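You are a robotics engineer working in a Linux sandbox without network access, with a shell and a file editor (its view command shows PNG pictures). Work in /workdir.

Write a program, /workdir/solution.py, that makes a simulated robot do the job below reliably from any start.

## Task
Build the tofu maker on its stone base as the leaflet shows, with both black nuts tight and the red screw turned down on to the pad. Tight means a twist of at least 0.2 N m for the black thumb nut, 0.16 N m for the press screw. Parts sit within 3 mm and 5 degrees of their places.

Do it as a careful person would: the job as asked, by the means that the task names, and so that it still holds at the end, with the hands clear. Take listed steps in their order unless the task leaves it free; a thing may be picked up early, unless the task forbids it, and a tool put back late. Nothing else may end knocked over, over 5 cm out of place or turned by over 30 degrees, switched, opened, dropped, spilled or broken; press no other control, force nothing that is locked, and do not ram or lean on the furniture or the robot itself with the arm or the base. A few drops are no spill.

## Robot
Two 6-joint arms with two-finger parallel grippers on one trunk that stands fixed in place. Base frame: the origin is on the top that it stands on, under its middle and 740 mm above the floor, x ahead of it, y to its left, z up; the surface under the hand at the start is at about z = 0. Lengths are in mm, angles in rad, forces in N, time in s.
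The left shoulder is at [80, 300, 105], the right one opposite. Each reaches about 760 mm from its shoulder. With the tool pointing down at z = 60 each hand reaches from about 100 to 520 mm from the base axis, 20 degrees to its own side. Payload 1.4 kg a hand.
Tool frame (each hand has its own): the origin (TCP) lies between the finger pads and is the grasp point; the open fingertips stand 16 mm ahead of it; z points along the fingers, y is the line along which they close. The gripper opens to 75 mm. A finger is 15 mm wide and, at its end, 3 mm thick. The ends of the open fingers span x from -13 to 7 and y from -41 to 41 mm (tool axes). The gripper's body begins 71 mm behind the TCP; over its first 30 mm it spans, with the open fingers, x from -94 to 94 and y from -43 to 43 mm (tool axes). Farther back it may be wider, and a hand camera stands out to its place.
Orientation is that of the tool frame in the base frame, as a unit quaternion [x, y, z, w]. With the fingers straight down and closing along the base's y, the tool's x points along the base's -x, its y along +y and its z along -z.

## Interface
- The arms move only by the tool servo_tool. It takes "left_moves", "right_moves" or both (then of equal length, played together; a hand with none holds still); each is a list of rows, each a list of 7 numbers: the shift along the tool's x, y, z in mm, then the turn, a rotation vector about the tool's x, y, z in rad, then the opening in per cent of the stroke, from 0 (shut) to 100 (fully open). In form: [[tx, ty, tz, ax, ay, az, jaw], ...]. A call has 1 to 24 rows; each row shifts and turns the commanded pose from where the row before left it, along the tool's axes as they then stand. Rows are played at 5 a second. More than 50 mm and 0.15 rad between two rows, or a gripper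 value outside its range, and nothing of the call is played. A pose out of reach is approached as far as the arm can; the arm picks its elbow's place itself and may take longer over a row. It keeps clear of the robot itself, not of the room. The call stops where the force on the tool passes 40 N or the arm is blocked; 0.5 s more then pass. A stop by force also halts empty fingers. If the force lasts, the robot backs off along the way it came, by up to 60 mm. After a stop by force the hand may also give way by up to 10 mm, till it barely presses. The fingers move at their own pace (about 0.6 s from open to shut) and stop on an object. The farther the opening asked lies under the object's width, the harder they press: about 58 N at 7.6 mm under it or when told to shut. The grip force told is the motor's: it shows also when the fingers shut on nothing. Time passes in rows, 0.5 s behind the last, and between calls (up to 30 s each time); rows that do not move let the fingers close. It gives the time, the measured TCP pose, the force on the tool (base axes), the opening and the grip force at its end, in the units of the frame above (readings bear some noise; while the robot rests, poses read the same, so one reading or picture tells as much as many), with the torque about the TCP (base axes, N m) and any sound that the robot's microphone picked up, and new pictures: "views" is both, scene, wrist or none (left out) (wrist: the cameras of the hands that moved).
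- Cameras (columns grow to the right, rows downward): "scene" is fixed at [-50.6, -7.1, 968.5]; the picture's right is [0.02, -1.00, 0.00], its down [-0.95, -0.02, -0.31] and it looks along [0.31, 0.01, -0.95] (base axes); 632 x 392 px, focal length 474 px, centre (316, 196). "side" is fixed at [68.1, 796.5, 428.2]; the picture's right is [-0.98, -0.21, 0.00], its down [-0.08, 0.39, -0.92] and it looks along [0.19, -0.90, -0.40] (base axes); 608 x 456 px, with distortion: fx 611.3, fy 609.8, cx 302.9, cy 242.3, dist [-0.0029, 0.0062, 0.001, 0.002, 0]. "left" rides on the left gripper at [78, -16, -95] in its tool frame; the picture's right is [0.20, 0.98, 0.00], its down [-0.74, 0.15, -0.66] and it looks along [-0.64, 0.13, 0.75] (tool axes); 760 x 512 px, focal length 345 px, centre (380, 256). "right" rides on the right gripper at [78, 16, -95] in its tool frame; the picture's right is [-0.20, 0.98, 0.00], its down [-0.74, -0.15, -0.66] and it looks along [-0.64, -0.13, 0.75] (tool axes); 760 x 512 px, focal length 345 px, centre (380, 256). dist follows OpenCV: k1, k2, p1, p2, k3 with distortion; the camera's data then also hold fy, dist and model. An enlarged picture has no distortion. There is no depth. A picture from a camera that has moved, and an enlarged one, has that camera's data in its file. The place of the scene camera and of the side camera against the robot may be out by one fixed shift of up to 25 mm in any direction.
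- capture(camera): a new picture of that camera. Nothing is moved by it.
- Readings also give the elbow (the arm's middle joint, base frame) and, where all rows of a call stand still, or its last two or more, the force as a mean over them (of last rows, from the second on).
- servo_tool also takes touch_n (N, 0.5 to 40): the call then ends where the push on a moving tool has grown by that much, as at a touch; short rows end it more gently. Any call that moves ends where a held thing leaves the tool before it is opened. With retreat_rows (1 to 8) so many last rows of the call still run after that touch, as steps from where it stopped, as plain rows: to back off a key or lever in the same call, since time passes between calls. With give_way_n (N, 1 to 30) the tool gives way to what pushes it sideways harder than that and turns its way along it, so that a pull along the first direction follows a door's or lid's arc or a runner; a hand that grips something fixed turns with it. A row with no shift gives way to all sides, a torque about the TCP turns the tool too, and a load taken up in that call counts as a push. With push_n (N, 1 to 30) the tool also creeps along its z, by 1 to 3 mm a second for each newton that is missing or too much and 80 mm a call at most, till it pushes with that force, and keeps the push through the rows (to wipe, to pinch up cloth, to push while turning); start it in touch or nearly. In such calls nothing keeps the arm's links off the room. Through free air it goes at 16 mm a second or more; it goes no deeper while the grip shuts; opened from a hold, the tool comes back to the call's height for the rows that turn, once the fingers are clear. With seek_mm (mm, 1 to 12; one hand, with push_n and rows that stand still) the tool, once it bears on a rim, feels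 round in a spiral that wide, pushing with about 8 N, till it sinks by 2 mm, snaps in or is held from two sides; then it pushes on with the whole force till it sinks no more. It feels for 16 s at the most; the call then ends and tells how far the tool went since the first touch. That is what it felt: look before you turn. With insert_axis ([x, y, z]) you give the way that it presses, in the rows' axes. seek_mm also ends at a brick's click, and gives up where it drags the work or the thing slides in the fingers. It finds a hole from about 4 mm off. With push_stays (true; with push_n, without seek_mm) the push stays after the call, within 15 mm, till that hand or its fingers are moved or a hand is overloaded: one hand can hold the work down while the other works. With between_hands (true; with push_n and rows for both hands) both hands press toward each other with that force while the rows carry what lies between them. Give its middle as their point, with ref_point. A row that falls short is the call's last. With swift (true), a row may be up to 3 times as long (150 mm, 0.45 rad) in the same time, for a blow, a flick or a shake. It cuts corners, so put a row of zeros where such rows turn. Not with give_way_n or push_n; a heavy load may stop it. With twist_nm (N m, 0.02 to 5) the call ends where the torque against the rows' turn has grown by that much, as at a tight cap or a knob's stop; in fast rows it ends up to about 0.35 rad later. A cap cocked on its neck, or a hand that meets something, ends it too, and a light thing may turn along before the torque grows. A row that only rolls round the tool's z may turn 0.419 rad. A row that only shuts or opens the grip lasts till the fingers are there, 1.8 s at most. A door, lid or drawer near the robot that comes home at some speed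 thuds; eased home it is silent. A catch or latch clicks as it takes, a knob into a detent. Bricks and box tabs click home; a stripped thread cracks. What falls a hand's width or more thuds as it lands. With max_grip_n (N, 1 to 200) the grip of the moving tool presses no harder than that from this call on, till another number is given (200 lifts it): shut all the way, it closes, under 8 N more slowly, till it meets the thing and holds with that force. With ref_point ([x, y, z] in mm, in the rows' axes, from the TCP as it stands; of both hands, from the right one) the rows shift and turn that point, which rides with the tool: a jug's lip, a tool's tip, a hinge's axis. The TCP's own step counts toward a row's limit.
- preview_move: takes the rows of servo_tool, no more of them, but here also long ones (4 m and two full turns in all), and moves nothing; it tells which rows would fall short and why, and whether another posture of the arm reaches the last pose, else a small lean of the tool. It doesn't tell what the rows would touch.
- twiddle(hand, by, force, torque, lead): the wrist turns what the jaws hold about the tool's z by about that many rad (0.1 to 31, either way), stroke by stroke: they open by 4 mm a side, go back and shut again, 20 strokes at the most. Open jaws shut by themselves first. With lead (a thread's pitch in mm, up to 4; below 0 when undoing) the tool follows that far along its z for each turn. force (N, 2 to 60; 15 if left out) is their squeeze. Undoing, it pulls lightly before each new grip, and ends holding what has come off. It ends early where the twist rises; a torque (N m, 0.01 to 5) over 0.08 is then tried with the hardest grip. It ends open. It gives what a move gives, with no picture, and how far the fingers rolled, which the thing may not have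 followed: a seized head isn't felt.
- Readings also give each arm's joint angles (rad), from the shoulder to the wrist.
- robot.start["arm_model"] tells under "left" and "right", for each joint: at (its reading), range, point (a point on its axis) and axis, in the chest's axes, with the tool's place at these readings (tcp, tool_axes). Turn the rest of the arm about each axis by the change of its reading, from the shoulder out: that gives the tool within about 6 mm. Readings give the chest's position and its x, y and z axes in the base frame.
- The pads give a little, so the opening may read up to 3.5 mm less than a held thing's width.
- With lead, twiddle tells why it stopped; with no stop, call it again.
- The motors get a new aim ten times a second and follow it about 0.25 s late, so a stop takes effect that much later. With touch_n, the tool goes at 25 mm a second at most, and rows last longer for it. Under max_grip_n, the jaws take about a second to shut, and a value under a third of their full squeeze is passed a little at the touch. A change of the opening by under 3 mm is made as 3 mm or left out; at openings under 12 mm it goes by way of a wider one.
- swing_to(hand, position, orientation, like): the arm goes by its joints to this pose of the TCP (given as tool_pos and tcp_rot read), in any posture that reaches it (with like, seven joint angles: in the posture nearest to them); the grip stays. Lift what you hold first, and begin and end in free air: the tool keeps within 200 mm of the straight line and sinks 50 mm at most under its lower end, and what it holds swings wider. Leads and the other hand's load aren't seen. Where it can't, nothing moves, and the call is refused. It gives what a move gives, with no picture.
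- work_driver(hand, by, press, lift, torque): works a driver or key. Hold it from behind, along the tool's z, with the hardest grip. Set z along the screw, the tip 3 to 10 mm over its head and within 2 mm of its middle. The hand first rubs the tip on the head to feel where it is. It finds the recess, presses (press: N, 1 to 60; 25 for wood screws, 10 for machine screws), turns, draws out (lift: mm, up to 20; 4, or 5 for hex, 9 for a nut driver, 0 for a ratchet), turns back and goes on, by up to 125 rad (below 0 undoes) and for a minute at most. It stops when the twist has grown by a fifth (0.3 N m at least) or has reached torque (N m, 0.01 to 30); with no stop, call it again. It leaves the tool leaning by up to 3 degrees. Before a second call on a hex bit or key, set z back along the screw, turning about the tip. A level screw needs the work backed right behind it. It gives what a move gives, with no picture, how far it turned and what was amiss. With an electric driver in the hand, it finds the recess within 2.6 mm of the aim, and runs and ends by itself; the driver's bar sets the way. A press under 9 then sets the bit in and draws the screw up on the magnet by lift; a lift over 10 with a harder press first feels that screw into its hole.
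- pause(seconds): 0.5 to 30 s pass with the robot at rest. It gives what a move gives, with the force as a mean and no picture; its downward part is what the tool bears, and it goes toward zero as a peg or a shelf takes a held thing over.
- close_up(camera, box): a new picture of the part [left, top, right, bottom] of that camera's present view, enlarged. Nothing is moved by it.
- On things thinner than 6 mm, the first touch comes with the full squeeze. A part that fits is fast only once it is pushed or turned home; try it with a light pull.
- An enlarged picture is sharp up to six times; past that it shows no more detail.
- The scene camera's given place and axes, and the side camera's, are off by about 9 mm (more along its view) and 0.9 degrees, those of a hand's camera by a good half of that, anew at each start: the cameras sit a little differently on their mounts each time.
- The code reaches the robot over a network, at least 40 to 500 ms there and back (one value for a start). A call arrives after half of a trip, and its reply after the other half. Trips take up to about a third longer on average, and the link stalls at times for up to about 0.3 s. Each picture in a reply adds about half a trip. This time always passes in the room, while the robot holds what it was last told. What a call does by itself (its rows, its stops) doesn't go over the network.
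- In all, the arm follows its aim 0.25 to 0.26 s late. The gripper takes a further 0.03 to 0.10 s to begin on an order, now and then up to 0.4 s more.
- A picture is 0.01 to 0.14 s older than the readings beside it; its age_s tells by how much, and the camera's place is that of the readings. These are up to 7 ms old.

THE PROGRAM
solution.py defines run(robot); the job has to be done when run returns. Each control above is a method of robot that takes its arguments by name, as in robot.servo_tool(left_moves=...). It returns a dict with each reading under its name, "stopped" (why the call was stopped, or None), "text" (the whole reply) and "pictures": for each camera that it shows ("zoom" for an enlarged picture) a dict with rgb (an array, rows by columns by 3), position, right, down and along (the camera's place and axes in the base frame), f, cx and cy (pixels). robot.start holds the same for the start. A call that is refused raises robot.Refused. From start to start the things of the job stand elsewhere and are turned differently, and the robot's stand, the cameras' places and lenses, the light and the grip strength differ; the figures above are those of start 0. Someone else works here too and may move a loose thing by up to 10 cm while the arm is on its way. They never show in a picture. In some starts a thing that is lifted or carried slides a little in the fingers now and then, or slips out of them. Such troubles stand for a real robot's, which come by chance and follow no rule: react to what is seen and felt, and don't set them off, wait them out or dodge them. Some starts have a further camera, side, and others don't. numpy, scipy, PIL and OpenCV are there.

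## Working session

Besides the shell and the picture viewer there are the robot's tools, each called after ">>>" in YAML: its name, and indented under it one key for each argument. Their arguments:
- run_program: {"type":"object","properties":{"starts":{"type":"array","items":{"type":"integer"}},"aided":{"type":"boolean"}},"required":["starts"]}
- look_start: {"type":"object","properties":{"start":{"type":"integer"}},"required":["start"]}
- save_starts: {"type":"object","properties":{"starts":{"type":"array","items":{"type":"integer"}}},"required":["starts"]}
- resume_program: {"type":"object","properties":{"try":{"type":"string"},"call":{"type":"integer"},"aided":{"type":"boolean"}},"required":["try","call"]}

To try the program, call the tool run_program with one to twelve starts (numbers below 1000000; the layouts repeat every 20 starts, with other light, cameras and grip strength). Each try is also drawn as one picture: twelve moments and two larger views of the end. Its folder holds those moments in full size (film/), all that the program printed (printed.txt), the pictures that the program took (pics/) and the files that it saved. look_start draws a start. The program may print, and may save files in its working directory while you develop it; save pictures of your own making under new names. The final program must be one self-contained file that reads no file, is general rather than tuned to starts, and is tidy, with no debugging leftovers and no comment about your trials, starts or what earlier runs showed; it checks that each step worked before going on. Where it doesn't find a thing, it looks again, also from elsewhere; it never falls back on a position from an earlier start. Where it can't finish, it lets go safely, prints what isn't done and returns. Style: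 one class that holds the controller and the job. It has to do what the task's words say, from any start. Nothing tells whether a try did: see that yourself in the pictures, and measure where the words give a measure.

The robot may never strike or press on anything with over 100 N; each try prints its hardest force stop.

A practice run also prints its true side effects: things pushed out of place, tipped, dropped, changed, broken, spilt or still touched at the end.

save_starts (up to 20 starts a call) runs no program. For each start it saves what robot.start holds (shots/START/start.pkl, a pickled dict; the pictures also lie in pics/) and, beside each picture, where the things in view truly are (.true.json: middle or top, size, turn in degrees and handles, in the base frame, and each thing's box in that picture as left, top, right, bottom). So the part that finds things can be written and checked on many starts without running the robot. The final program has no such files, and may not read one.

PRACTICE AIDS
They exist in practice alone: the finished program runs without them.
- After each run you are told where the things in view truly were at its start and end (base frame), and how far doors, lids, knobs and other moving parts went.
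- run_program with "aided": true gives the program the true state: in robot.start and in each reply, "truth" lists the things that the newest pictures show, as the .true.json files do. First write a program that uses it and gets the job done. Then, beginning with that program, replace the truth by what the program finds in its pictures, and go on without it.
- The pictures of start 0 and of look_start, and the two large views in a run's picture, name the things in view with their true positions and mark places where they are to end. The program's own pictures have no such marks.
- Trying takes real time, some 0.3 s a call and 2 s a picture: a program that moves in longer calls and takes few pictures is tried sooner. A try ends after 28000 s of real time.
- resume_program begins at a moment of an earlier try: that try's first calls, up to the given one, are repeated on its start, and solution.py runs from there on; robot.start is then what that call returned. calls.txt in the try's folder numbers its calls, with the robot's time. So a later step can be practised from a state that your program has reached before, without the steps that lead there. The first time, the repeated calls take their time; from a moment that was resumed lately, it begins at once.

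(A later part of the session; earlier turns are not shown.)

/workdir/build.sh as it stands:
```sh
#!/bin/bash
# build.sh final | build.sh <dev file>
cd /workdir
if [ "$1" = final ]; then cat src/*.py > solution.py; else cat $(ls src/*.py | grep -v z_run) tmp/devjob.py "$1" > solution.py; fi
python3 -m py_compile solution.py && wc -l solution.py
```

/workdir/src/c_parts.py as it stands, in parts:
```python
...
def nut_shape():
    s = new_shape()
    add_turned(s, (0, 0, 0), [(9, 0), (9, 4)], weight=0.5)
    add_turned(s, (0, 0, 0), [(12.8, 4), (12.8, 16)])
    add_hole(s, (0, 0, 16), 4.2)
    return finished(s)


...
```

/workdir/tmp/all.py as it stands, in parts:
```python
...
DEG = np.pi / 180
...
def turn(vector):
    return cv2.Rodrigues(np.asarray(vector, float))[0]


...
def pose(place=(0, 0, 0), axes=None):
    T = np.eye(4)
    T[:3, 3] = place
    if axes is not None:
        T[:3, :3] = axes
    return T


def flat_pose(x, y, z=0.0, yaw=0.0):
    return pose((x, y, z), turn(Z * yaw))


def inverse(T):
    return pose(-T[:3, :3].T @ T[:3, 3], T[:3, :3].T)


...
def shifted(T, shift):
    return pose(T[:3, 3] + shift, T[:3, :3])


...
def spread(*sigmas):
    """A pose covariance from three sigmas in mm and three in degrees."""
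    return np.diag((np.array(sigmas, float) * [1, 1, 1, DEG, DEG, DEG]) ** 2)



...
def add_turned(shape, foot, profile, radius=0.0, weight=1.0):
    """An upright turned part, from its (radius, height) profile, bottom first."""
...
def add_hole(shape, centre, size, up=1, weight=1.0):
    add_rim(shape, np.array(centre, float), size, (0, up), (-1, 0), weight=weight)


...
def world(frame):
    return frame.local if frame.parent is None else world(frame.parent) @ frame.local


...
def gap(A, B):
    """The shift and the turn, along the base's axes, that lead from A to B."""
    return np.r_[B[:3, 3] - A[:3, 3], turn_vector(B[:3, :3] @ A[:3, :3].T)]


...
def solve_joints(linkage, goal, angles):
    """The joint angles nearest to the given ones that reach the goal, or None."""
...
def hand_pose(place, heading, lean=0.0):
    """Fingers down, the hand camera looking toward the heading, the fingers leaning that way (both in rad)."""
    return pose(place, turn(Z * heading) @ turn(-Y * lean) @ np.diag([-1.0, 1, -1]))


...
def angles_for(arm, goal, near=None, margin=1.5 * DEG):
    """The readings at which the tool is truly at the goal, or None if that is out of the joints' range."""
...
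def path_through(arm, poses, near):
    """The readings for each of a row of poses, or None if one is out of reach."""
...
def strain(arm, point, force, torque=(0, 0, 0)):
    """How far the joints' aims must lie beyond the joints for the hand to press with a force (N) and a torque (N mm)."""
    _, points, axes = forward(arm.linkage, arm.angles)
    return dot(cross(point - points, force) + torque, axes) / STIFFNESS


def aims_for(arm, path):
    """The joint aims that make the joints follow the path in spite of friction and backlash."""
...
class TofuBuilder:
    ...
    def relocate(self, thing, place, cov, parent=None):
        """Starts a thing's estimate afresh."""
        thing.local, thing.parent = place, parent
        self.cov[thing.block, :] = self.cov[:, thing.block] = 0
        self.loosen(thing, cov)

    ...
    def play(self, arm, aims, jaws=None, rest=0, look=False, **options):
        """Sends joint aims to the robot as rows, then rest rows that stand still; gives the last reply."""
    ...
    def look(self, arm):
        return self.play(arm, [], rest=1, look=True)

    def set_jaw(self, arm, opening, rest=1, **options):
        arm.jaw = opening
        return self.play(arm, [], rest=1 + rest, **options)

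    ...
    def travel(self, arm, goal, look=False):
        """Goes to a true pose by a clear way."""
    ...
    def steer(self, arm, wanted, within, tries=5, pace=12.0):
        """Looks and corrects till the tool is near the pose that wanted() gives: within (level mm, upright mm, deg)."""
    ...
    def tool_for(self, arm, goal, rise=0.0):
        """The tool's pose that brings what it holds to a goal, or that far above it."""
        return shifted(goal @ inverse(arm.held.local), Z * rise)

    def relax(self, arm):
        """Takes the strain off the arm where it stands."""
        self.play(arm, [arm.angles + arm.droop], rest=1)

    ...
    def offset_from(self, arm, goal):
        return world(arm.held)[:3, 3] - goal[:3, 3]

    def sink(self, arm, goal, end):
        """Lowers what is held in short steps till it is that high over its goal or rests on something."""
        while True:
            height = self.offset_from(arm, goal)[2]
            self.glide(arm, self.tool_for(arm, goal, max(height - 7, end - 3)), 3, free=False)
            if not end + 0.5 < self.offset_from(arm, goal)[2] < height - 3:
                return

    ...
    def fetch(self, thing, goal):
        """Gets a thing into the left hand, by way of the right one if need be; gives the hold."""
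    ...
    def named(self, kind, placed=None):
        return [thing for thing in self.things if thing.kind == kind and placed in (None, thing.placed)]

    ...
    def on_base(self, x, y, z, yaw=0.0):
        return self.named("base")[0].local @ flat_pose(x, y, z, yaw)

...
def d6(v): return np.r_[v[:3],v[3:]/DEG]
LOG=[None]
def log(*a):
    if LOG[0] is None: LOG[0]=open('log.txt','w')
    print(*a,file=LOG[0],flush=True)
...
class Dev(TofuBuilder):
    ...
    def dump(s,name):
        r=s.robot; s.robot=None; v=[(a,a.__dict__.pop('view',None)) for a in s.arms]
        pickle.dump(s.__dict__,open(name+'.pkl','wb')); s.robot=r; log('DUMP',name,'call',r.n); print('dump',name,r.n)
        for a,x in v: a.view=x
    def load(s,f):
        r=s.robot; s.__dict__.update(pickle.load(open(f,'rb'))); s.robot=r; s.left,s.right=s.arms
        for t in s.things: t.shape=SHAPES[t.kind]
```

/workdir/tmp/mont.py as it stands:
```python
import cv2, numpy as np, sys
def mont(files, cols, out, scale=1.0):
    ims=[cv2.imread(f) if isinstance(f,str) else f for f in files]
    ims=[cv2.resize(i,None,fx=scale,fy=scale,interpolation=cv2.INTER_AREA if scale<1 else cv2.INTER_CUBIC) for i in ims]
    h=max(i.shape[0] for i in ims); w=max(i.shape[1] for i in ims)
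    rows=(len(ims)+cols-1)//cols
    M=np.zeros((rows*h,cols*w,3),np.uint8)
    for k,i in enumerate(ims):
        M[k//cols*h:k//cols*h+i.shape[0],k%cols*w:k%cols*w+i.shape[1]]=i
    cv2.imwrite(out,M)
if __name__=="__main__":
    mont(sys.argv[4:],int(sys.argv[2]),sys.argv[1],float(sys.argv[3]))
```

```bash
cd /workdir && cat tmp/devjob.py tmp/t2.py tmp/t5.py tmp/dev.py
```

```text
# ======================= dev only
import pickle, time, traceback
np.set_printoptions(precision=1,suppress=True,linewidth=170)
NAMES={'tofu maker base':'base','drain plate':'plate','long mould wall':'long wall','short mould wall':'short wall','pressing board':'board','pressure pad':'pad','cross beam':'beam','black thumb nut':'nut','press screw':'screw','drying rack':'rack','screw stand':'stand'}
SHORT={'base':'B','plate':'P','long wall':'L','short wall':'S','board':'Bd','pad':'Pd','beam':'Bm','nut':'N','screw':'Sc','stand':'St','rack':'R','leaflet':'Lf'}
def d6(v): return np.r_[v[:3],v[3:]/DEG]
LOG=[None]
def log(*a):
    if LOG[0] is None: LOG[0]=open('log.txt','w')
    print(*a,file=LOG[0],flush=True)
def overlay(view,bodies,blockers,scale=1):
    im=cv2.resize(view.rgb[...,::-1],None,fx=scale,fy=scale,interpolation=cv2.INTER_CUBIC).copy()
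    for b in bodies:
        s=outline(view,b,blockers)
        for p,a,l,lb in zip(s.pixel,s.along,s.length,s.limb):
            q=[tuple((((p+k*a*min(l,14)*0.25)+0.5)*scale*16-8).astype(int).tolist()) for k in(-1,1)]
            cv2.line(im,q[0],q[1],(0,255,0) if lb else (255,255,0),1,cv2.LINE_AA,4)
    return im
class Counting:
    def __init__(s,r): s._r=r; s.n=0; s.start=r.start; s.Refused=r.Refused; s.last=r.start; s.truth=r.start.get('truth')
    def __getattr__(s,k):
        f=getattr(s._r,k)
        def g(**kw):
            s.n+=1; r=f(**kw)
            if 't' in r: s.last=r
            if r.get('truth'): s.truth=r['truth']
            extra=[l for l in r['text'].split('\n') if not l.startswith(('t:','left_','right_','chest','left joints','right joints','taken'))]
            if extra and k!='preview_move': log(f'  #{s.n} TEXT',extra)
            return r
        return g
class Dev(TofuBuilder):
    def __init__(s,robot):
        s.npic=0
        super().__init__(Counting(robot))
    def from_truth(s):
        for t in s.robot.start['truth']:
            if t['name'] in NAMES:
                k=NAMES[t['name']]
                s.add_thing(k,flat_pose(*t['centre'][:2],t['foot_top_z'][0],t['yaw']*DEG),spread(1,1,1,3,3,3) if k=='screw' else spread(1,1,.6,.8,.3,1) if 'wall' in k else spread(1,1,.05,.03,.03,1))
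    def observe(s,views,*a,**k):
        r=super().observe(views,*a,**k)
        s.npic+=1
        cv2.imwrite(f'o{s.robot.n:04d}.jpg',overlay(views[0],s.things,s.blockers()))
        log(f'  #{s.robot.n} t={s.robot.last["t"]} seen',' '.join(f"{SHORT[b.kind]}{int(b.share*100)}{'' if any(b is x for x in r) else '!'}" for b in s.things if b.share and b.parent is None))
        return r
    def track(s,arm):
        h=arm.held.local; super().track(arm); d=d6(between(np.eye(4),arm.held.local@inverse(h)))
        log(f'  #{s.robot.n} held {arm.held.kind} {arm.held.share:.2f} op {arm.opening} grip {s.robot.last[arm.hand+"_grip_force"]}',d,'SLID' if np.abs(d).max()>3 else '')
    def follow(s,arm,path,*a,**k):
        r=super().follow(arm,path,*a,**k)
        log(f'#{s.robot.n} {arm.hand} at',arm.tool.local[:3,3],'miss',d6(gap(arm.tool.local,true_pose(arm,path[-1]))),'F',arm.force,arm.stopped or '')
        return r
    def begin(s):
        s.from_truth(); L,R=s.arms; st=s.robot.start
        s.obstacles.append(new_frame(np.eye(4),None,hull_shape([(x,y,z) for y in(-340,190) for x,z in((500,0),(700,0),(650,265),(700,265))],box_corners((-55,-55,0),(55,55,100)),box_corners((-80,-30,0),(30,30,400)))))
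        for a in s.arms: log('mount',s.calibrate(a,[st['pictures'][a.hand]]),a.camera.local[:3,3])
        for a in s.arms: s.observe([new_view(st['pictures'][a.hand],a.camera)])
        s.travel(R,hand_pose((220,-260,200),10*DEG,20*DEG),True); s.park(R)
        s.travel(L,hand_pose((260,160,220),-20*DEG,22*DEG),True)
    def dump(s,name):
        r=s.robot; s.robot=None; v=[(a,a.__dict__.pop('view',None)) for a in s.arms]
        pickle.dump(s.__dict__,open(name+'.pkl','wb')); s.robot=r; log('DUMP',name,'call',r.n); print('dump',name,r.n)
        for a,x in v: a.view=x
    def load(s,f):
        r=s.robot; s.__dict__.update(pickle.load(open(f,'rb'))); s.robot=r; s.left,s.right=s.arms
        for t in s.things: t.shape=SHAPES[t.kind]
def run(robot):
    s=Dev(robot)
    try:
        s.begin()
        s.set_in('plate',s.plate_place); s.dump('plate')
        for side in (1,-1): s.set_in('long wall',lambda:s.long_wall_place(side))
        s.dump('long')
        for end in (1,-1): s.set_in('short wall',lambda:s.short_wall_place(end))
        s.dump('short')
        s.set_in('board',s.board_place); s.set_in('pad',s.pad_place); s.dump('pad')
        s.set_in('beam',s.beam_place); s.dump('beam')
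    except Exception: traceback.print_exc(file=LOG[0]); traceback.print_exc()
def tr(s,name):
    return [(t['centre'],t['yaw'],t['foot_top_z']) for t in s.robot.truth if name in t['name'] and t['centre'][2]>100]
def run(robot):
    robot.start=dict(pickle.load(open('/workdir/shots/1/start.pkl','rb')))
    s=Dev(robot)
    try:
        s.load('/workdir/runs/018_start1/beam.pkl'); s.robot.n=245; L=s.left
        nut=max(s.named('nut',False),key=lambda t:t.local[1,3])
        P=lambda: s.on_base(108,0,162)[:3,3]
        bear=np.arctan2(*(P()-L.linkage.point[0])[1::-1])
        goal=lambda h: flat_pose(*P(),bear+h*DEG)
        hold=s.fetch(nut,goal(0))
        s.travel(L,s.tool_for(L,goal(50),24),look=True)
        s.steer(L,lambda:s.tool_for(L,goal(50),18),(1,2.5,1),3)
        s.dump('above')
        s.sink(L,goal(50),0); s.look(L)
        log('sunk',d6(gap(goal(50),world(nut))),L.force,tr(s,'nut'))
        s.dump('on')
        def swing(a,b,z,load,**k):
            hs=np.linspace(a,b,17)[1:]
            path=path_through(L,[shifted(goal(h),Z*z)@G for h in hs],L.angles)
            r=s.play(L,aims_for(L,path[1:]+strain(L,P()+Z*z,-Z*load)),look=True,**k)
            log('swing',a,b,L.stopped,d6(gap(shifted(goal(b),Z*z)@G,L.tool.local)),L.force,L.torque.round(2).tolist(),tr(s,'nut'))
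        G=inverse(nut.local); z=s.offset_from(L,goal(50))[2]
        swing(50,-50,z,3)
        log('after',d6(gap(goal(-50),world(nut))))
        s.dump('turned')
        z=s.offset_from(L,goal(50))[2]
        path=path_through(L,[s.tool_for(L,goal(-50),z+d) for d in(2,4,6)],L.angles)
        s.play(L,aims_for(L,path[1:]),look=True)
        log('pull',d6(gap(goal(-50),world(nut))),L.force,tr(s,'nut'))
    except Exception: traceback.print_exc(file=LOG[0]); traceback.print_exc()
import pickle,sys,glob,json,time,os
_src=''.join(open(_f).read() for _f in sorted(glob.glob('/workdir/src/*.py'))+['/workdir/tmp/devjob.py'] if 'z_run' not in _f)
open('/workdir/tmp/all.py','w').write(_src); exec(compile(_src,'/workdir/tmp/all.py','exec'))
from mont import mont
def load_start(k):
    s=pickle.load(open(f'/workdir/shots/{k}/start.pkl','rb'))
    tr={}
    for f in sorted(glob.glob(f'/workdir/shots/{k}/pics/*.true.json')):
        for t in json.load(open(f))['things']: tr[(t['name'],*t['centre'])]=t
    s['truth']=list(tr.values()); return s
class FakeRobot:
    Refused=Exception
    def __init__(s,st): s.start=st
def load_state(k,f):
    s=Dev(FakeRobot(load_start(k))); s.load('/workdir/runs/'+f); return s
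```

```bash
cd /workdir && ls runs runs/019_start1 runs/020_start1 && cat runs/019_start1/log.txt | tail -40 && cat runs/020_start1/log.txt | tail -30; ls tmp
```

```text
runs:
002_start19
004_start6
005_start6
006_start0
006_start4
007_start8
008_start1
008_start13
009_start1
010_start1
011_start1
012_start1
013_start1
014_start1
015_start1
016_start1
017_start1
018_start1
019_start1
020_start1

runs/019_start1:
above.pkl
calls.txt
film
film.png
log.txt
o0247.jpg
o0248.jpg
o0249.jpg
o0251.jpg
o0254.jpg
o0255.jpg
o0256.jpg
o0259.jpg
o0260.jpg
o0261.jpg
on.pkl
pics
printed.txt
solution.py
turned.pkl

runs/020_start1:
calls.txt
film
film.png
ims.pkl
log.txt
o0001.jpg
pics
printed.txt
solution.py
st.pkl
z_left.png
z_right.png
z_side.png
hold nut -10.065927480028183 [-5.  0. 21.] 27.999999999999993
#246 left at [401.8 -57.  203.6] miss [-1.3  3.4 -3.2  1.2  0.7  0.2] F [-3.3  5.2 -3.9] 
  #247 t=574.6 seen B66 L96 S77 N79 N81
#247 left at [396.6 -54.3  67.9] miss [ 3.1  0.3  1.5  0.1 -0.   0. ] F [ 3.7 -5.7  0.9] 
  #248 t=576.6 seen B70 L89 S83 N81 N72
#248 left at [400.1 -54.3  47.9] miss [ 0.5  1.2 -1.   0.1  0.   0.2] F [-1.2  0.   1.5] 
  #249 t=578.8 seen B72 L95 S98 N70 N61
#249 left at [400.2 -53.3  19.6] miss [ 0.5  0.   1.   0.2 -0.  -0.1] F [ 2.8 -3.7  1.8] 
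  #251 held nut 0.82 op 23.8 grip 52.2 [-0.5  0.4  1.4 -0.2 -0.4 -0.1] 
  #251 t=582.6 seen B78 L94 S88 N79
#251 left at [400.7 -54.4  54.1] miss [-1.1  1.3 -0.6 -0.1 -0.2 -0.1] F [-0.4 -0.1 -2. ] 
#252 left at [400.  -53.4 224.1] miss [ 1.4 -0.   7.4 -0.9 -0.8  0.1] F [ 3.  -3.8  0.5] 
#253 left at [324.4  14.3 235.3] miss [-0.9  3.3 -3.8  0.7  0.5 -0.1] F [ 2.1 -3.   1.4] 
  #254 held nut 0.76 op 23.8 grip 52.5 [-0.5  0.1  0.4  0.1  0.8 -0.1] 
  #254 t=589.2 seen B68 L84 S89 L98 Bd73 Pd65 Bm91 N86
#254 left at [323.6  17.6 208.4] miss [ 0.1  0.8 -1.5 -0.2  0.1  0.3] F [-0.6  0.   0.6] 
  #255 held nut 0.83 op 23.8 grip 52.6 [-0.3  0.1  0.3 -0.   0.3 -0. ] 
  #255 t=590.7 seen B70 L84 S88 L98 S91 Bd75 Pd64 Bm89 N87
#255 left at [322.5  20.1 201.7] miss [ 1.  -2.4 -2.  -0.3 -0.2 -0.3] F [ 3.  -4.6  3.3] 
  #256 held nut 0.80 op 23.8 grip 52.2 [-0.1  0.   0.2 -0.   0.1  0. ] 
  #256 t=592.3 seen B74 L85 S88 L98 Bd74 Pd66 Bm90 N88
#256 left at [321.6  17.6 201.2] miss [ 0.9 -0.   0.  -0.3 -0.   0.3] F [ 3.2 -2.9  1.8] 
DUMP above call 256
#257 left at [321.6  17.  195.3] miss [ 1.   0.5 -1.1 -0.  -0.   0.1] F [ 1.9 -4.   3.5] 
#258 left at [321.7  17.4 194.9] miss [ 0.9  0.2 -6.6  0.8  0.7 -0. ] F [ 0.8 -3.1  4.7] 
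  #259 held nut 0.77 op 23.8 grip 52.0 [-0.1  0.   0.1 -0.   0.1 -0. ] 
  #259 t=596.9 seen B76 L86 S86 L98 Bd74 Pd68 Bm86 N89
sunk [-0.6 -0.4 12.4 -0.9 -0.6 -0. ] [ 1.6 -3.2  5. ] [([326.0, 17.0, 184.0], -112.0, [176.0, 192.0])]
DUMP on call 259
  #260 held nut 0.78 op 23.8 grip 52.4 [-0.1  0.1  0.2 -0.   0.1 -0. ] 
  #260 t=601.3 seen Bm86 N89
swing 50 -50 None [ 1.6 -2.9 -0.1 -0.6 -0.5 -0. ] [-4.4  3.4 -1.1] [-0.01, -0.07, 0.09] [([332.0, 19.0, 184.0], 148.0, [176.0, 192.0])]
after [ 1.8 -3.3 12.2 -0.5 -0.5  0. ]
DUMP turned call 260
  #261 held nut 0.79 op 23.8 grip 51.9 [-0.1  0.   0.2 -0.   0.   0. ] 
  #261 t=602.9 seen Bm89 N90
pull [-0.  -3.1 11.   0.1  1.  -0.1] [-3.9  1.7 -3.7] [([330.0, 19.0, 183.0], 148.0, [175.0, 191.0])]
  #1 t=597.5 seen B75 L85 S72 L90 S67 Bd57 Bm69 N90
#1 right at [ 329.1 -228.8  210.3] miss [ 1.9 -0.5  5.3  0.2 -0.9 -0.2] F [-1.9  1.2 -0.1] 
DUMP st call 1
008_start1.pkl
008_start13.pkl
D.pkl
__pycache__
a.png
all.py
b.png
base0.py
dev.py
devjob.py
dims0.py
dims1.py
err0.py
err1.py
fing0.py
fing1.py
fr0.py
ims.pkl
k1.py
kin.py
knob.py
log.txt
lst.py
m.jpg
mont.py
o0000.jpg
plans.py
r2.py
sw.py
t1.py
t2.py
t3.py
t4.py
t5.py
t6.py
x.py
```

View /workdir/start0/pics/000_scene.png

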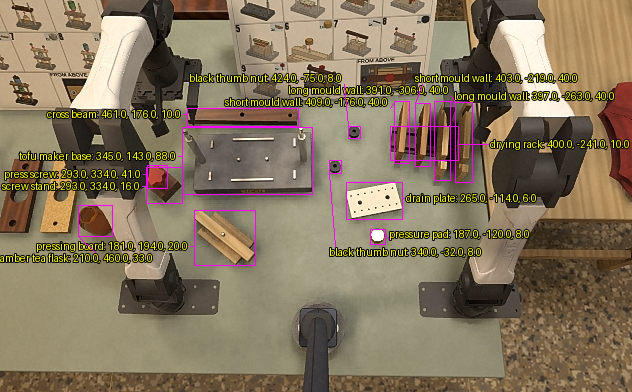

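```bash
cd /workdir && grep -h -i "TEXT" runs/*/log.txt | sed 's/#[0-9]*//' | sort | uniq -c | sort -rn | head -20; grep -i -h "stopped\|commanded" runs/009_start1/*.txt | head -10; cat tmp/t4.py | head -30
```

```text
      1 {'stopped': None, 'text': 'every row is in reach', 'every row is in reach': '', 'truth': [{'name': 'tofu maker base', 'centre': [331.0, 126.0, 88.0], 'size': [250.0, 130.0, 176.0], 'yaw': -90.0, 'tilt': 0, 'foot_top_z': [0.0, 176.0]}, {'name': 'drain plate', 'centre': [260.0, -80.0, 6.0], 'size': [108.0, 60.0, 12.0], 'yaw': -102.0, 'tilt': 0, 'foot_top_z': [0.0, 12.0]}, {'name': 'long mould wall', 'centre': [324.0, -277.0, 40.0], 'size': [170.0, 12.0, 60.0], 'yaw': -2.0, 'tilt': 0, 'foot_top_z': [10.0, 70.0]}, {'name': 'short mould wall', 'centre': [327.0, -189.0, 40.0], 'size': [120.0, 12.0, 60.0], 'yaw': -2.0, 'tilt': 0, 'foot_top_z': [10.0, 70.0]}, {'name': 'long mould wall', 'centre': [323.0, -321.0, 40.0], 'size': [170.0, 12.0, 60.0], 'yaw': -2.0, 'tilt': 0, 'foot_top_z': [10.0, 70.0]}, {'name': 'short mould wall', 'centre': [325.0, -233.0, 40.0], 'size': [120.0, 12.0, 60.0], 'yaw': -2.0, 'tilt': 0, 'foot_top_z': [10.0, 70.0]}, {'name': 'pressing board', 'centre': [185.0, 210.0, 20.0], 'size': [148.0, 59.0, 40.0], 'yaw': -74.0, 'tilt': 0, 'foot_top_z': [0.0, 40.0]}, {'name': 'pressure pad', 'centre': [181.0, -17.0, 8.0], 'size': [28.0, 28.0, 16.0], 'yaw': -82.0, 'tilt': 0, 'foot_top_z': [0.0, 16.0]}, {'name': 'cross beam', 'centre': [449.0, 133.0, 10.0], 'size': [246.0, 30.0, 20.0], 'yaw': -89.0, 'tilt': 0, 'foot_top_z': [0.0, 20.0]}, {'name': 'black thumb nut', 'centre': [405.0, -52.0, 8.0], 'size': [26.0, 26.0, 16.0], 'yaw': -109.0, 'tilt': 0, 'foot_top_z': [0.0, 16.0]}, {'name': 'black thumb nut', 'centre': [456.0, -91.0, 8.0], 'size': [26.0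, 26.0, 16.0], 'yaw': -97.0, 'tilt': 0, 'foot_top_z': [0.0, 16.0]}, {'name': 'press screw', 'centre': [365.0, 339.0, 41.0], 'size': [44.0, 39.0, 70.0], 'yaw': -98.0, 'tilt': 0, 'foot_top_z': [6.0, 76.0]}, {'name': 'screw stand', 'centre': [365.0, 339.0, 16.0], 'size': [50.0, 50.0, 32.0], 'yaw': -98.0, 'tilt': 0, 'foot_top_z': [0.0, 32.0]}, {'name': 'drying rack', 'centre': [325.0, -255.0, 10.0], 'size': [60.0, 168.0, 20.0], 'yaw': -2.0, 'tilt': 0, 'foot_top_z': [0.0, 20.0]}, {'name': 'green leaf glass', 'centre': [305.0, 460.0, 38.0], 'size': [52.0, 52.0, 76.0], 'yaw': -90.0, 'tilt': 0, 'foot_top_z': [0.0, 76.0]}, {'name': 'tofu maker leaflet', 'centre': [602.0, -71.0, 133.0], 'size': [420.0, 193.0, 265.0], 'yaw': -94.0, 'tilt': 0, 'foot_top_z': [0.0, 265.0]}], 'pictures': {}}
      1    TEXT ["stopped in row 6 (left hand): the force on the tool changed by as much as was asked; the commanded pose now lies on the row's line, as far along as the tool got"]
{'stopped': None, 'text': 'every row is in reach', 'every row is in reach': '', 'truth': [{'name': 'tofu maker base', 'centre': [331.0, 126.0, 88.0], 'size': [250.0, 130.0, 176.0], 'yaw': -90.0, 'tilt': 0, 'foot_top_z': [0.0, 176.0]}, {'name': 'drain plate', 'centre': [260.0, -80.0, 6.0], 'size': [108.0, 60.0, 12.0], 'yaw': -102.0, 'tilt': 0, 'foot_top_z': [0.0, 12.0]}, {'name': 'long mould wall', 'centre': [324.0, -277.0, 40.0], 'size': [170.0, 12.0, 60.0], 'yaw': -2.0, 'tilt': 0, 'foot_top_z': [10.0, 70.0]}, {'name': 'short mould wall', 'centre': [327.0, -189.0, 40.0], 'size': [120.0, 12.0, 60.0], 'yaw': -2.0, 'tilt': 0, 'foot_top_z': [10.0, 70.0]}, {'name': 'long mould wall', 'centre': [323.0, -321.0, 40.0], 'size': [170.0, 12.0, 60.0], 'yaw': -2.0, 'tilt': 0, 'foot_top_z': [10.0, 70.0]}, {'name': 'short mould wall',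 'centre': [325.0, -233.0, 40.0], 'size': [120.0, 12.0, 60.0], 'yaw': -2.0, 'tilt': 0, 'foot_top_z': [10.0, 70.0]}, {'name': 'pressing board', 'centre': [185.0, 210.0, 20.0], 'size': [148.0, 59.0, 40.0], 'yaw': -74.0, 'tilt': 0, 'foot_top_z': [0.0, 40.0]}, {'name': 'pressure pad', 'centre': [181.0, -17.0, 8.0], 'size': [28.0, 28.0, 16.0], 'yaw': -82.0, 'tilt': 0, 'foot_top_z': [0.0, 16.0]}, {'name': 'cross beam', 'centre': [449.0, 133.0, 10.0], 'size': [246.0, 30.0, 20.0], 'yaw': -89.0, 'tilt': 0, 'foot_top_z': [0.0, 20.0]}, {'name': 'black thumb nut', 'centre': [405.0, -52.0, 8.0], 'size': [26.0, 26.0, 16.0], 'yaw': -109.0, 'tilt': 0, 'foot_top_z': [0.0, 16.0]}, {'name': 'black thumb nut', 'centre': [456.0, -91.0, 8.0], 'size': [26.0, 26.0, 16.0], 'yaw': -97.0, 'tilt': 0, 'foot_top_z': [0.0, 16.0]}, {'name': 'press screw', 'centre': [365.0, 339.0, 41.0], 'size': [44.0, 39.0, 70.0], 'yaw': -98.0, 'tilt': 0, 'foot_top_z': [6.0, 76.0]}, {'name': 'screw stand', 'centre': [365.0, 339.0, 16.0], 'size': [50.0, 50.0, 32.0], 'yaw': -98.0, 'tilt': 0, 'foot_top_z': [0.0, 32.0]}, {'name': 'drying rack', 'centre': [325.0, -255.0, 10.0], 'size': [60.0, 168.0, 20.0], 'yaw': -2.0, 'tilt': 0, 'foot_top_z': [0.0, 20.0]}, {'name': 'green leaf glass', 'centre': [305.0, 460.0, 38.0], 'size': [52.0, 52.0, 76.0], 'yaw': -90.0, 'tilt': 0, 'foot_top_z': [0.0, 76.0]}, {'name': 'tofu maker leaflet', 'centre': [602.0, -71.0, 133.0], 'size': [420.0, 193.0, 265.0], 'yaw': -94.0, 'tilt': 0, 'foot_top_z': [0.0, 265.0]}], 'pictures': {}}
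  #43 TEXT ["stopped in row 6 (left hand): the force on the tool changed by as much as was asked; the commanded pose now lies on the row's line, as far along as the tool got"]
touch stop stopped in row 6 (left hand): the force on the tool changed by as much as was asked; the commanded pose now lies on the row's line, as far along as the tool got read-c0 [ -0.1   -0.61 -16.4    0.04  -0.51  -0.38] [-2.2  1.7 -0.9]
def run(robot):
    robot.start=dict(pickle.load(open('/workdir/shots/1/start.pkl','rb')))
    s=Dev(robot)
    try:
        s.load('/workdir/runs/017_start1/long.pkl'); s.robot.n=104
        for end in (1,-1): s.set_in('short wall',lambda:s.short_wall_place(end))
        s.dump('short')
        s.set_in('board',s.board_place); s.set_in('pad',s.pad_place); s.dump('pad')
        s.set_in('beam',s.beam_place); s.dump('beam')
    except Exception: traceback.print_exc(file=LOG[0]); traceback.print_exc()
```

```bash
cd /workdir && python3 - <<'E'
import re
p='src/c_parts.py'; s=open(p).read()
s=s.replace('''    add_turned(s, (0, 0, 0), [(9, 0), (9, 4)], weight=0.5)
    add_turned(s, (0, 0, 0), [(12.8, 4), (12.8, 16)])
    add_hole(s, (0, 0, 16), 4.2)''','''    add_turned(s, (0, 0, 0), [(8, 0), (8, 5)], weight=0.5)
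    add_turned(s, (0, 0, 0), [(12.75, 5), (12.75, 16)])
    add_hole(s, (0, 0, 16), 4.25)''')
open(p,'w').write(s)
E
cat > tmp/t7.py <<'E'
def tr(s,name):
    return [(t['centre'],t['yaw'],t['tilt'],t['foot_top_z']) for t in s.robot.truth if name in t['name'] and (t['centre'][2]>100 or name=='base')]
def run(robot):
    robot.start=dict(pickle.load(open('/workdir/shots/1/start.pkl','rb')))
    s=Dev(robot)
    try:
        s.load('/workdir/runs/018_start1/beam.pkl'); s.robot.n=245; L=s.left
        nut=max(s.named('nut',False),key=lambda t:t.local[1,3])
        P=lambda: s.on_base(108,0,162)[:3,3]
        bear=np.arctan2(*(P()-L.linkage.point[0])[1::-1])
        goal=lambda h: flat_pose(*P(),bear+h*DEG)
        hold=s.fetch(nut,goal(0))
        s.travel(L,s.tool_for(L,goal(50),24),look=True)
        s.steer(L,lambda:s.tool_for(L,goal(50),18),(1,2.5,1),3)
        s.sink(L,goal(50),0); s.look(L)
        st=lambda w,h=50: log(w,d6(gap(goal(h),world(nut))),L.tool.local[:3,3],L.force,L.torque.round(2).tolist(),L.opening,tr(s,'nut'))
        st('sunk'); log(P(),tr(s,'base'))
        s.dump('on')
        for k in range(6):
            an=k*np.pi/2+np.arange(1,7)*np.pi/12
            s.bear(L,goal(50),4.5*np.c_[np.cos(an),np.sin(an)],3.0); s.look(L); st('circle')
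        def pull(N):
            z0=L.tool.local[2,3]
            s.play(L,[L.angles+L.droop+strain(L,world(nut)[:3,3],Z*N*f) for f in (0,.35,.7,1)],rest=1,look=True); st('pull %.1f'%(L.tool.local[2,3]-z0))
            s.relax(L)
        G=inverse(nut.local); z=s.offset_from(L,goal(50))[2]
        def swing(a,b,z,load,jaw,look=True,**k):
            hs=np.linspace(a,b,16)[1:]
            path=path_through(L,[shifted(goal(h),Z*z)@G for h in hs],L.angles)
            aims=[solve_joints(L.linkage,L.command,L.angles)]+aims_for(L,path[1:]+strain(L,P()+Z*z,-Z*load))
            t=time.time()
            r=s.play(L,aims,[jaw]*len(aims),look=look,**k)
            log('swing',a,b,L.stopped,d6(gap(shifted(goal(b),Z*z)@G,L.tool.local)),L.force,L.torque.round(2).tolist(),L.opening,r['left_grip_force'],r['t'],tr(s,'nut') if look else '','real',round(time.time()-t,1))
        swing(50,-55,z,3,0); pull(7)
        s.dump('turned')
        z0=L.tool.local[2,3]
        s.relocate(nut,flat_pose(*(P()+Z*13)),spread(.3,.3,1,.1,.1,.1)); L.held=None; z=13
        for k in range(8):
            swing(-55,55,z,0,38,look=False)
            swing(55,-55,z,0,0,look=k%2==1,max_grip_n=10)
            z-=.37
        s.dump('eight')
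    except Exception: traceback.print_exc(file=LOG[0]); traceback.print_exc()
E
./build.sh tmp/t7.py
```

```text
1460 solution.py
```

>>> resume_program:
  try: "018_start1"
  call: 245
  aided: true

```text
start 1: the program ran to its end; ended at 703 s after 45 calls; force stops 0; side effects: tp nut0 is still touched; picture: runs/021_start1/film.png
truly, at the start (base frame, mm): tofu maker base middle [331.0, 126.0, 88.0], turned -90.0 degrees; drain plate middle [260.0, -80.0, 6.0], turned -102.0 degrees; long mould wall middle [324.0, -277.0, 40.0], turned -2.0 degrees; short mould wall middle [327.0, -189.0, 40.0], turned -2.0 degrees; long mould wall middle [323.0, -321.0, 40.0], turned -2.0 degrees; short mould wall middle [325.0, -233.0, 40.0], turned -2.0 degrees; pressing board middle [185.0, 210.0, 20.0], turned -74.0 degrees; pressure pad middle [181.0, -17.0, 8.0], turned -82.0 degrees; cross beam middle [449.0, 133.0, 10.0], turned -89.0 degrees; black thumb nut middle [405.0, -52.0, 8.0], turned -109.0 degrees; black thumb nut middle [456.0, -91.0, 8.0], turned -97.0 degrees; press screw middle [365.0, 339.0, 41.0], turned -98.0 degrees; screw stand middle [365.0, 339.0, 16.0], turned -98.0 degrees; drying rack middle [325.0, -255.0, 10.0], turned -2.0 degrees; green leaf glass middle [305.0, 460.0, 38.0], turned -90.0 degrees; amber tea flask middle [210.0, 460.0, 33.0], turned -90.0 degrees
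truly, at the end (base frame, mm): tofu maker base middle [331.0, 126.0, 88.0], turned -90.0 degrees; long mould wall middle [367.0, 126.0, 62.0], turned 90.0 degrees; short mould wall middle [330.0, 65.0, 62.0], turned 180.0 degrees; long mould wall middle [294.0, 127.0, 62.0], turned 90.0 degrees; short mould wall middle [330.0, 188.0, 62.0], turned 180.0 degrees; pressing board middle [330.0, 126.0, 100.0], turned -91.0 degrees; pressure pad middle [331.0, 126.0, 120.0], turned -107.0 degrees; cross beam middle [331.0, 126.0, 152.0], turned -90.0 degrees; black thumb nut middle [330.0, 18.0, 174.0], turned -8.0 degrees; black thumb nut middle [456.0, -91.0, 8.0], turned -97.0 degrees; press screw middle [365.0, 339.0, 41.0], turned -98.0 degrees; drying rack middle [325.0, -255.0, 10.0], turned -2.0 degrees; tofu maker leaflet middle [602.0, -71.0, 133.0], turned -94.0 degrees
dump on 259
dump turned 274
dump eight 290
```

```bash
cd /workdir && cat runs/021_start1/log.txt | grep -v "seen" | cut -c1-260 | tail -80
```

```text
hold nut -10.065927480028183 [-5.  0. 21.] 27.999999999999993
#246 left at [402.7 -57.  203.4] miss [-2.2  3.4 -3.   1.1  0.6  0.1] F [-4.3  6.3 -5.2] 
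#247 left at [397.  -53.2  66.8] miss [ 3.5 -0.4  2.6  0.  -0.   0. ] F [ 3.4 -5.1  0.8] 
#248 left at [399.8 -55.1  49.1] miss [ 0.6  1.9 -2.7  0.2  0.2  0.2] F [-0.8 -0.2  1.8] 
#249 left at [399.1 -54.3  22.3] miss [ 0.4  0.6 -1.5  0.2  0.2 -0. ] F [ 0.1 -0.8  1.8] 
  #251 held nut 0.86 op 23.8 grip 52.2 [-0.2 -0.1 -0.  -0.1 -0.2  0.1] 
#251 left at [399.4 -54.7  56. ] miss [-0.1  1.1  0.1 -0.2 -0.   0.3] F [-0.5  0.2 -1.8] 
#252 left at [398.7 -53.6 227.6] miss [ 1.4 -0.3  5.1 -0.4 -0.5  0. ] F [-2.7  3.9 -6. ] 
#253 left at [323.9  14.9 236.6] miss [ 0.3  3.  -3.9  0.6  0.3 -0.2] F [ 0.7 -0.3 -1. ] 
  #254 held nut 0.80 op 23.8 grip 52.6 [-0.  -0.   0.1 -0.   0.1  0. ] 
#254 left at [322.7  17.8 207.6] miss [ 1.2  0.7  0.4 -0.3 -0.2  0.6] F [-2.2  2.5 -2.2] 
  #255 held nut 0.82 op 23.8 grip 52.5 [-0.  0.  0. -0.  0. -0.] 
#255 left at [324.7  18.6 203.3] miss [-0.2 -0.3 -2.2 -0.2 -0.2 -0.1] F [ 1.6 -3.   1.5] 
#256 left at [324.4  18.5 195.3] miss [-0.2 -0.5  1.2  0.  -0.1  0. ] F [ 3.5 -3.4  2.2] 
#257 left at [324.1  17.8 191. ] miss [ 0.1  0.3 -2.7  0.3  0.5  0.2] F [ 3.7 -4.3  5.9] 
#258 left at [324.4  18.  190.4] miss [-0.2  0.  -6.3  0.2  0.8  0.2] F [ 0.6 -3.1  7.8] 
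  #259 held nut 0.84 op 23.8 grip 52.4 [ 0.1 -0.   0.   0.   0.7  0. ] 
sunk [ 0.2 -0.   7.5 -0.2 -0.1 -0.3] [324.5  18.2 191.3] [-0.4 -3.   7.9] [0.01, -0.03, -0.04] 23.8 [([330.0, 18.0, 177.0], -113.0, 0, [169.0, 185.0])]
[330.7  18.4 162.2] [([331.0, 126.0, 88.0], -90.0, 0, [0.0, 176.0])]
DUMP on call 259
  #261 held nut 0.87 op 23.8 grip 51.8 [ 0.  -0.  -0.  -0.   0.1  0. ] 
circle [-0.2 -0.2  7.6 -0.4  0.4 -0.7] [324.3  18.1 191.5] [ 2.2 -2.7  5.6] [0.26, 0.2, -0.05] 23.8 [([330.0, 18.0, 177.0], -112.0, 0, [169.0, 186.0])]
  #263 held nut 0.86 op 23.4 grip 51.6 [-0.  -0.  -0.1 -0.   0.3  0. ] 
circle [-0.1 -0.1  7.6 -0.3  0.  -0.5] [324.2  18.1 191.3] [1.1 1.9 1.8] [0.0, 0.08, -0.25] 23.4 [([330.0, 18.0, 177.0], -112.0, 0, [169.0, 185.0])]
  #265 held nut 0.87 op 23.4 grip 52.3 [-0.   0.  -0.   0.1  0.4 -0. ] 
circle [-0.1  0.   7.6  0.3  0.1 -0.5] [324.2  18.  191.3] [-2.6  4.9 -2. ] [-0.41, -0.21, -0.25] 23.4 [([330.0, 18.0, 177.0], -112.0, 0, [169.0, 186.0])]
  #267 held nut 0.85 op 23.4 grip 52.1 [-0.   0.  -0.1  0.1 -0.1 -0.1] 
circle [-0.2 -0.1  7.7  0.4  0.5 -0.7] [324.3  17.9 191.4] [-0.1 -3.4  6.2] [0.05, -0.08, 0.01] 23.4 [([330.0, 18.0, 177.0], -112.0, 0, [169.0, 185.0])]
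  #269 held nut 0.87 op 23.4 grip 52.0 [-0.  -0.  -0.   0.   0.2 -0. ] 
circle [-0.4 -0.2  7.6 -0.2  0.1 -1.3] [324.1  18.1 191.1] [ 3.6 -4.9  6.6] [0.56, 0.35, -0.06] 23.4 [([330.0, 18.0, 177.0], -112.0, 0, [169.0, 186.0])]
  #271 held nut 0.86 op 23.4 grip 52.3 [-0.1  0.  -0.   0.   0.4 -0. ] 
circle [-0.4 -0.2  7.6 -0.1  0.  -1.2] [323.9  18.1 191.1] [0.1 3.  0. ] [0.1, 0.0, -0.33] 23.4 [([330.0, 18.0, 177.0], -112.0, 0, [169.0, 185.0])]
  #272 held nut 0.75 op 23.4 grip 52.5 [-0.1  0.   0.1 -0.   0.3 -0. ] 
swing 50 -55 None [-0.   0.2 -0.2 -0.2  0.1  0. ] [-6.4  3.  -1. ] [0.22, -0.21, 0.1] 23.4 52.5 621.6 [([330.0, 18.0, 177.0], 145.0, 0, [169.0, 185.0])] real 11.8
  #273 held nut 0.76 op 23.4 grip 52.1 [-0.   0.   0.   0.   0.2 -0. ] 
pull 0.2 [  -0.3    0.5    7.5    0.3    0.2 -105.1] [331.8  25.2 191.1] [-2.8  0.8 -9.8] [0.05, -0.07, 0.02] 23.4 [([330.0, 18.0, 177.0], 145.0, 0, [169.0, 185.0])]
DUMP turned call 274
swing -55 55 None [ 0.2 -0.5 -2.  -0.1 -0.  -0.1] [-3.5  6.6 -4.8] [-0.04, -0.07, -0.04] 38.3 0.1 630.5  real 3.2
swing 55 -55 None [-0.2 -0.5 -2.5 -0.1  0.3  0.1] [-7.2  4.2  0.6] [-0.08, -0.13, 0.11] 25.1 12.9 635.5  real 7.1
swing -55 55 None [ 1.3 -0.3 -1.6 -0.3  0.2 -0.2] [-3.   5.1 -4.4] [-0.07, -0.03, -0.06] 38.3 0.0 640.5  real 4.1
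swing 55 -55 None [-0.4 -0.4 -2.2 -0.2  0.2 -0.1] [-5.7  1.5 -1.3] [0.0, -0.13, 0.12] 23.8 12.7 645.4 [([330.0, 18.0, 176.0], -77.0, 0, [168.0, 184.0])] real 8.0
swing -55 55 None [ 1.5 -0.8 -2.8 -0.2 -0.  -0. ] [-2.8  5.1 -2.9] [-0.07, 0.03, -0.05] 37.6 0.1 650.2  real 4.3
swing 55 -55 None [-0.4 -1.1 -2.1 -0.1  0.1 -0. ] [-2.3  1.   0.1] [0.02, -0.08, 0.09] 25.1 12.5 654.9  real 6.5
swing -55 55 None [ 0.8 -1.  -1.8 -0.3 -0.1  0.2] [-3.3  5.6 -4.4] [-0.08, 0.03, -0.04] 38.3 0.2 659.4  real 3.4
swing 55 -55 None [-0.6  0.2 -1.3 -0.5  0.2  0.2] [-3.8  0.7 -0.1] [0.07, -0.02, 0.07] 24.4 6.9 664.3 [([330.0, 18.0, 176.0], 63.0, 0, [168.0, 184.0])] real 7.7
swing -55 55 None [ 1.3 -0.9 -0.7 -0.2 -0.  -0.1] [-2.9  6.4 -5.2] [-0.04, 0.01, -0.08] 38.3 0.1 669.2  real 3.9
swing 55 -55 None [-0.2 -0.5 -1.1 -0.4  0.1  0.3] [-3.8  1.3  0.3] [0.09, -0.02, 0.05] 24.8 7.9 674.1  real 6.7
swing -55 55 None [-0.  -0.3 -2.1 -0.3  0.2  0.1] [-2.5  5.7 -4.3] [-0.07, 0.03, -0.05] 38.0 0.1 678.6  real 3.5
swing 55 -55 None [-0.3  1.3 -2.8  0.3  0.3  0.4] [-6.2  3.3 -1. ] [0.09, -0.1, 0.11] 25.1 11.3 683.9 [([330.0, 18.0, 175.0], -154.0, 0, [167.0, 183.0])] real 7.8
swing -55 55 None [ 0.6 -1.9 -0.8  0.  -0.1  0. ] [-1.6  5.5 -4.6] [-0.11, 0.03, -0.05] 38.0 0.1 688.8  real 4.0
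swing 55 -55 None [-0.6  0.5 -1.3  0.6 -0.1  0.3] [-2.7  1.7 -0.3] [0.06, -0.06, 0.11] 23.8 9.2 693.6  real 6.9
swing -55 55 None [ 0.6 -0.1 -1.3 -0.3 -0.1  0.1] [-2.7  4.6 -3.4] [-0.06, -0.02, -0.05] 37.6 0.0 698.1  real 3.5
swing 55 -55 None [-0.5 -1.1 -2.   0.3  0.3  0.2] [-5.3  3.5  0.7] [-0.02, -0.19, 0.09] 25.1 12.7 702.8 [([330.0, 18.0, 174.0], -8.0, 0, [166.0, 182.0])] real 7.9
DUMP eight call 290
```

```bash
cd /workdir
cat > tmp/t8.py <<'E'
def tr(s,name):
    return [(t['centre'],t['yaw'],t['tilt'],t['foot_top_z']) for t in s.robot.truth if name in t['name'] and (t['centre'][2]>100 or name=='base')]
def run(robot):
    robot.start=dict(pickle.load(open('/workdir/shots/1/start.pkl','rb')))
    s=Dev(robot)
    try:
        s.load('/workdir/runs/021_start1/eight.pkl'); s.robot.n=290; L=s.left
        nut=max(s.named('nut',False),key=lambda t:t.local[1,3])
        P=lambda: s.on_base(108,0,162)[:3,3]
        bear=np.arctan2(*(P()-L.linkage.point[0])[1::-1])
        goal=lambda h: flat_pose(*P(),bear+h*DEG)
        G=hand_pose((-5,0,22),0,28*DEG); z=4
        def swing(a,b,z,load,jaw,look=True,n=16,**k):
            hs=np.linspace(a,b,n)[1:]
            path=path_through(L,[shifted(goal(h),Z*z)@G for h in hs],L.angles)
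            aims=[solve_joints(L.linkage,L.command,L.angles)]+aims_for(L,path[1:]+strain(L,P()+Z*z,-Z*load))
            t=time.time()
            r=s.play(L,aims,[jaw]*len(aims),look=look,**k)
            log('swing',a,b,L.stopped,d6(gap(shifted(goal(b),Z*z)@G,L.tool.local)),L.force,L.torque.round(2).tolist(),L.opening,r['left_grip_force'],r['t'],tr(s,'nut') if look else '','real',round(time.time()-t,1))
        for k in range(18):
            swing(-55,55,z,0,38,look=False)
            swing(55,-55,z,0,0,look=k>6,max_grip_n=10)
            z=max(0,z-.37)
            if L.torque[2]>0.2: break
        s.dump('seated')
        swing(-55,30,z,0,38,look=True,n=13)
        s.set_jaw(L,0,max_grip_n=200)
        s.dump('gripped')
        T0=L.tool.local; a0=L.angles.copy(); aim0=solve_joints(L.linkage,L.command,L.angles)
        C=P()
        for k in range(1,40):
            R=pose(C,turn(-Z*k*DEG))@pose(-C)
            aim=aim0+angles_for(L,R@T0,a0)-a0
            r=s.play(L,[aim],rest=2,look=k%5==0)
            log('tight',k,L.stopped,d6(gap(T0,L.tool.local)),L.force,L.torque.round(2).tolist(),L.opening,r['left_grip_force'],tr(s,'nut')+tr(s,'base') if k%5==0 else '')
            if L.torque[2]>1.5 or L.stopped: break
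    except Exception: traceback.print_exc(file=LOG[0]); traceback.print_exc()
E
./build.sh tmp/t8.py
```

```text
1454 solution.py
```

>>> resume_program:
  try: "021_start1"
  call: 290
  aided: true

```text
start 1: the program ran to its end; ended at 877 s after 65 calls; force stops 0; side effects: tp nut0 is still touched; picture: runs/022_start1/film.png
truly, at the start (base frame, mm): tofu maker base middle [331.0, 126.0, 88.0], turned -90.0 degrees; drain plate middle [260.0, -80.0, 6.0], turned -102.0 degrees; long mould wall middle [324.0, -277.0, 40.0], turned -2.0 degrees; short mould wall middle [327.0, -189.0, 40.0], turned -2.0 degrees; long mould wall middle [323.0, -321.0, 40.0], turned -2.0 degrees; short mould wall middle [325.0, -233.0, 40.0], turned -2.0 degrees; pressing board middle [185.0, 210.0, 20.0], turned -74.0 degrees; pressure pad middle [181.0, -17.0, 8.0], turned -82.0 degrees; cross beam middle [449.0, 133.0, 10.0], turned -89.0 degrees; black thumb nut middle [405.0, -52.0, 8.0], turned -109.0 degrees; black thumb nut middle [456.0, -91.0, 8.0], turned -97.0 degrees; press screw middle [365.0, 339.0, 41.0], turned -98.0 degrees; screw stand middle [365.0, 339.0, 16.0], turned -98.0 degrees; drying rack middle [325.0, -255.0, 10.0], turned -2.0 degrees; green leaf glass middle [305.0, 460.0, 38.0], turned -90.0 degrees; amber tea flask middle [210.0, 460.0, 33.0], turned -90.0 degrees
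truly, at the end (base frame, mm): tofu maker base middle [331.0, 126.0, 88.0], turned -90.0 degrees; long mould wall middle [367.0, 126.0, 62.0], turned 90.0 degrees; short mould wall middle [330.0, 65.0, 62.0], turned 180.0 degrees; long mould wall middle [294.0, 127.0, 62.0], turned 90.0 degrees; short mould wall middle [330.0, 188.0, 62.0], turned 180.0 degrees; pressing board middle [330.0, 126.0, 100.0], turned -91.0 degrees; pressure pad middle [331.0, 126.0, 120.0], turned -107.0 degrees; cross beam middle [331.0, 126.0, 152.0], turned -91.0 degrees; black thumb nut middle [330.0, 18.0, 170.0], turned -146.0 degrees; black thumb nut middle [456.0, -91.0, 8.0], turned -97.0 degrees; press screw middle [365.0, 339.0, 41.0], turned -98.0 degrees; drying rack middle [325.0, -255.0, 10.0], turned -2.0 degrees; tofu maker leaflet middle [602.0, -71.0, 133.0], turned -94.0 degrees; screw stand middle [365.0, 339.0, 16.0], turned -98.0 degrees
dump seated 314
dump gripped 316
```

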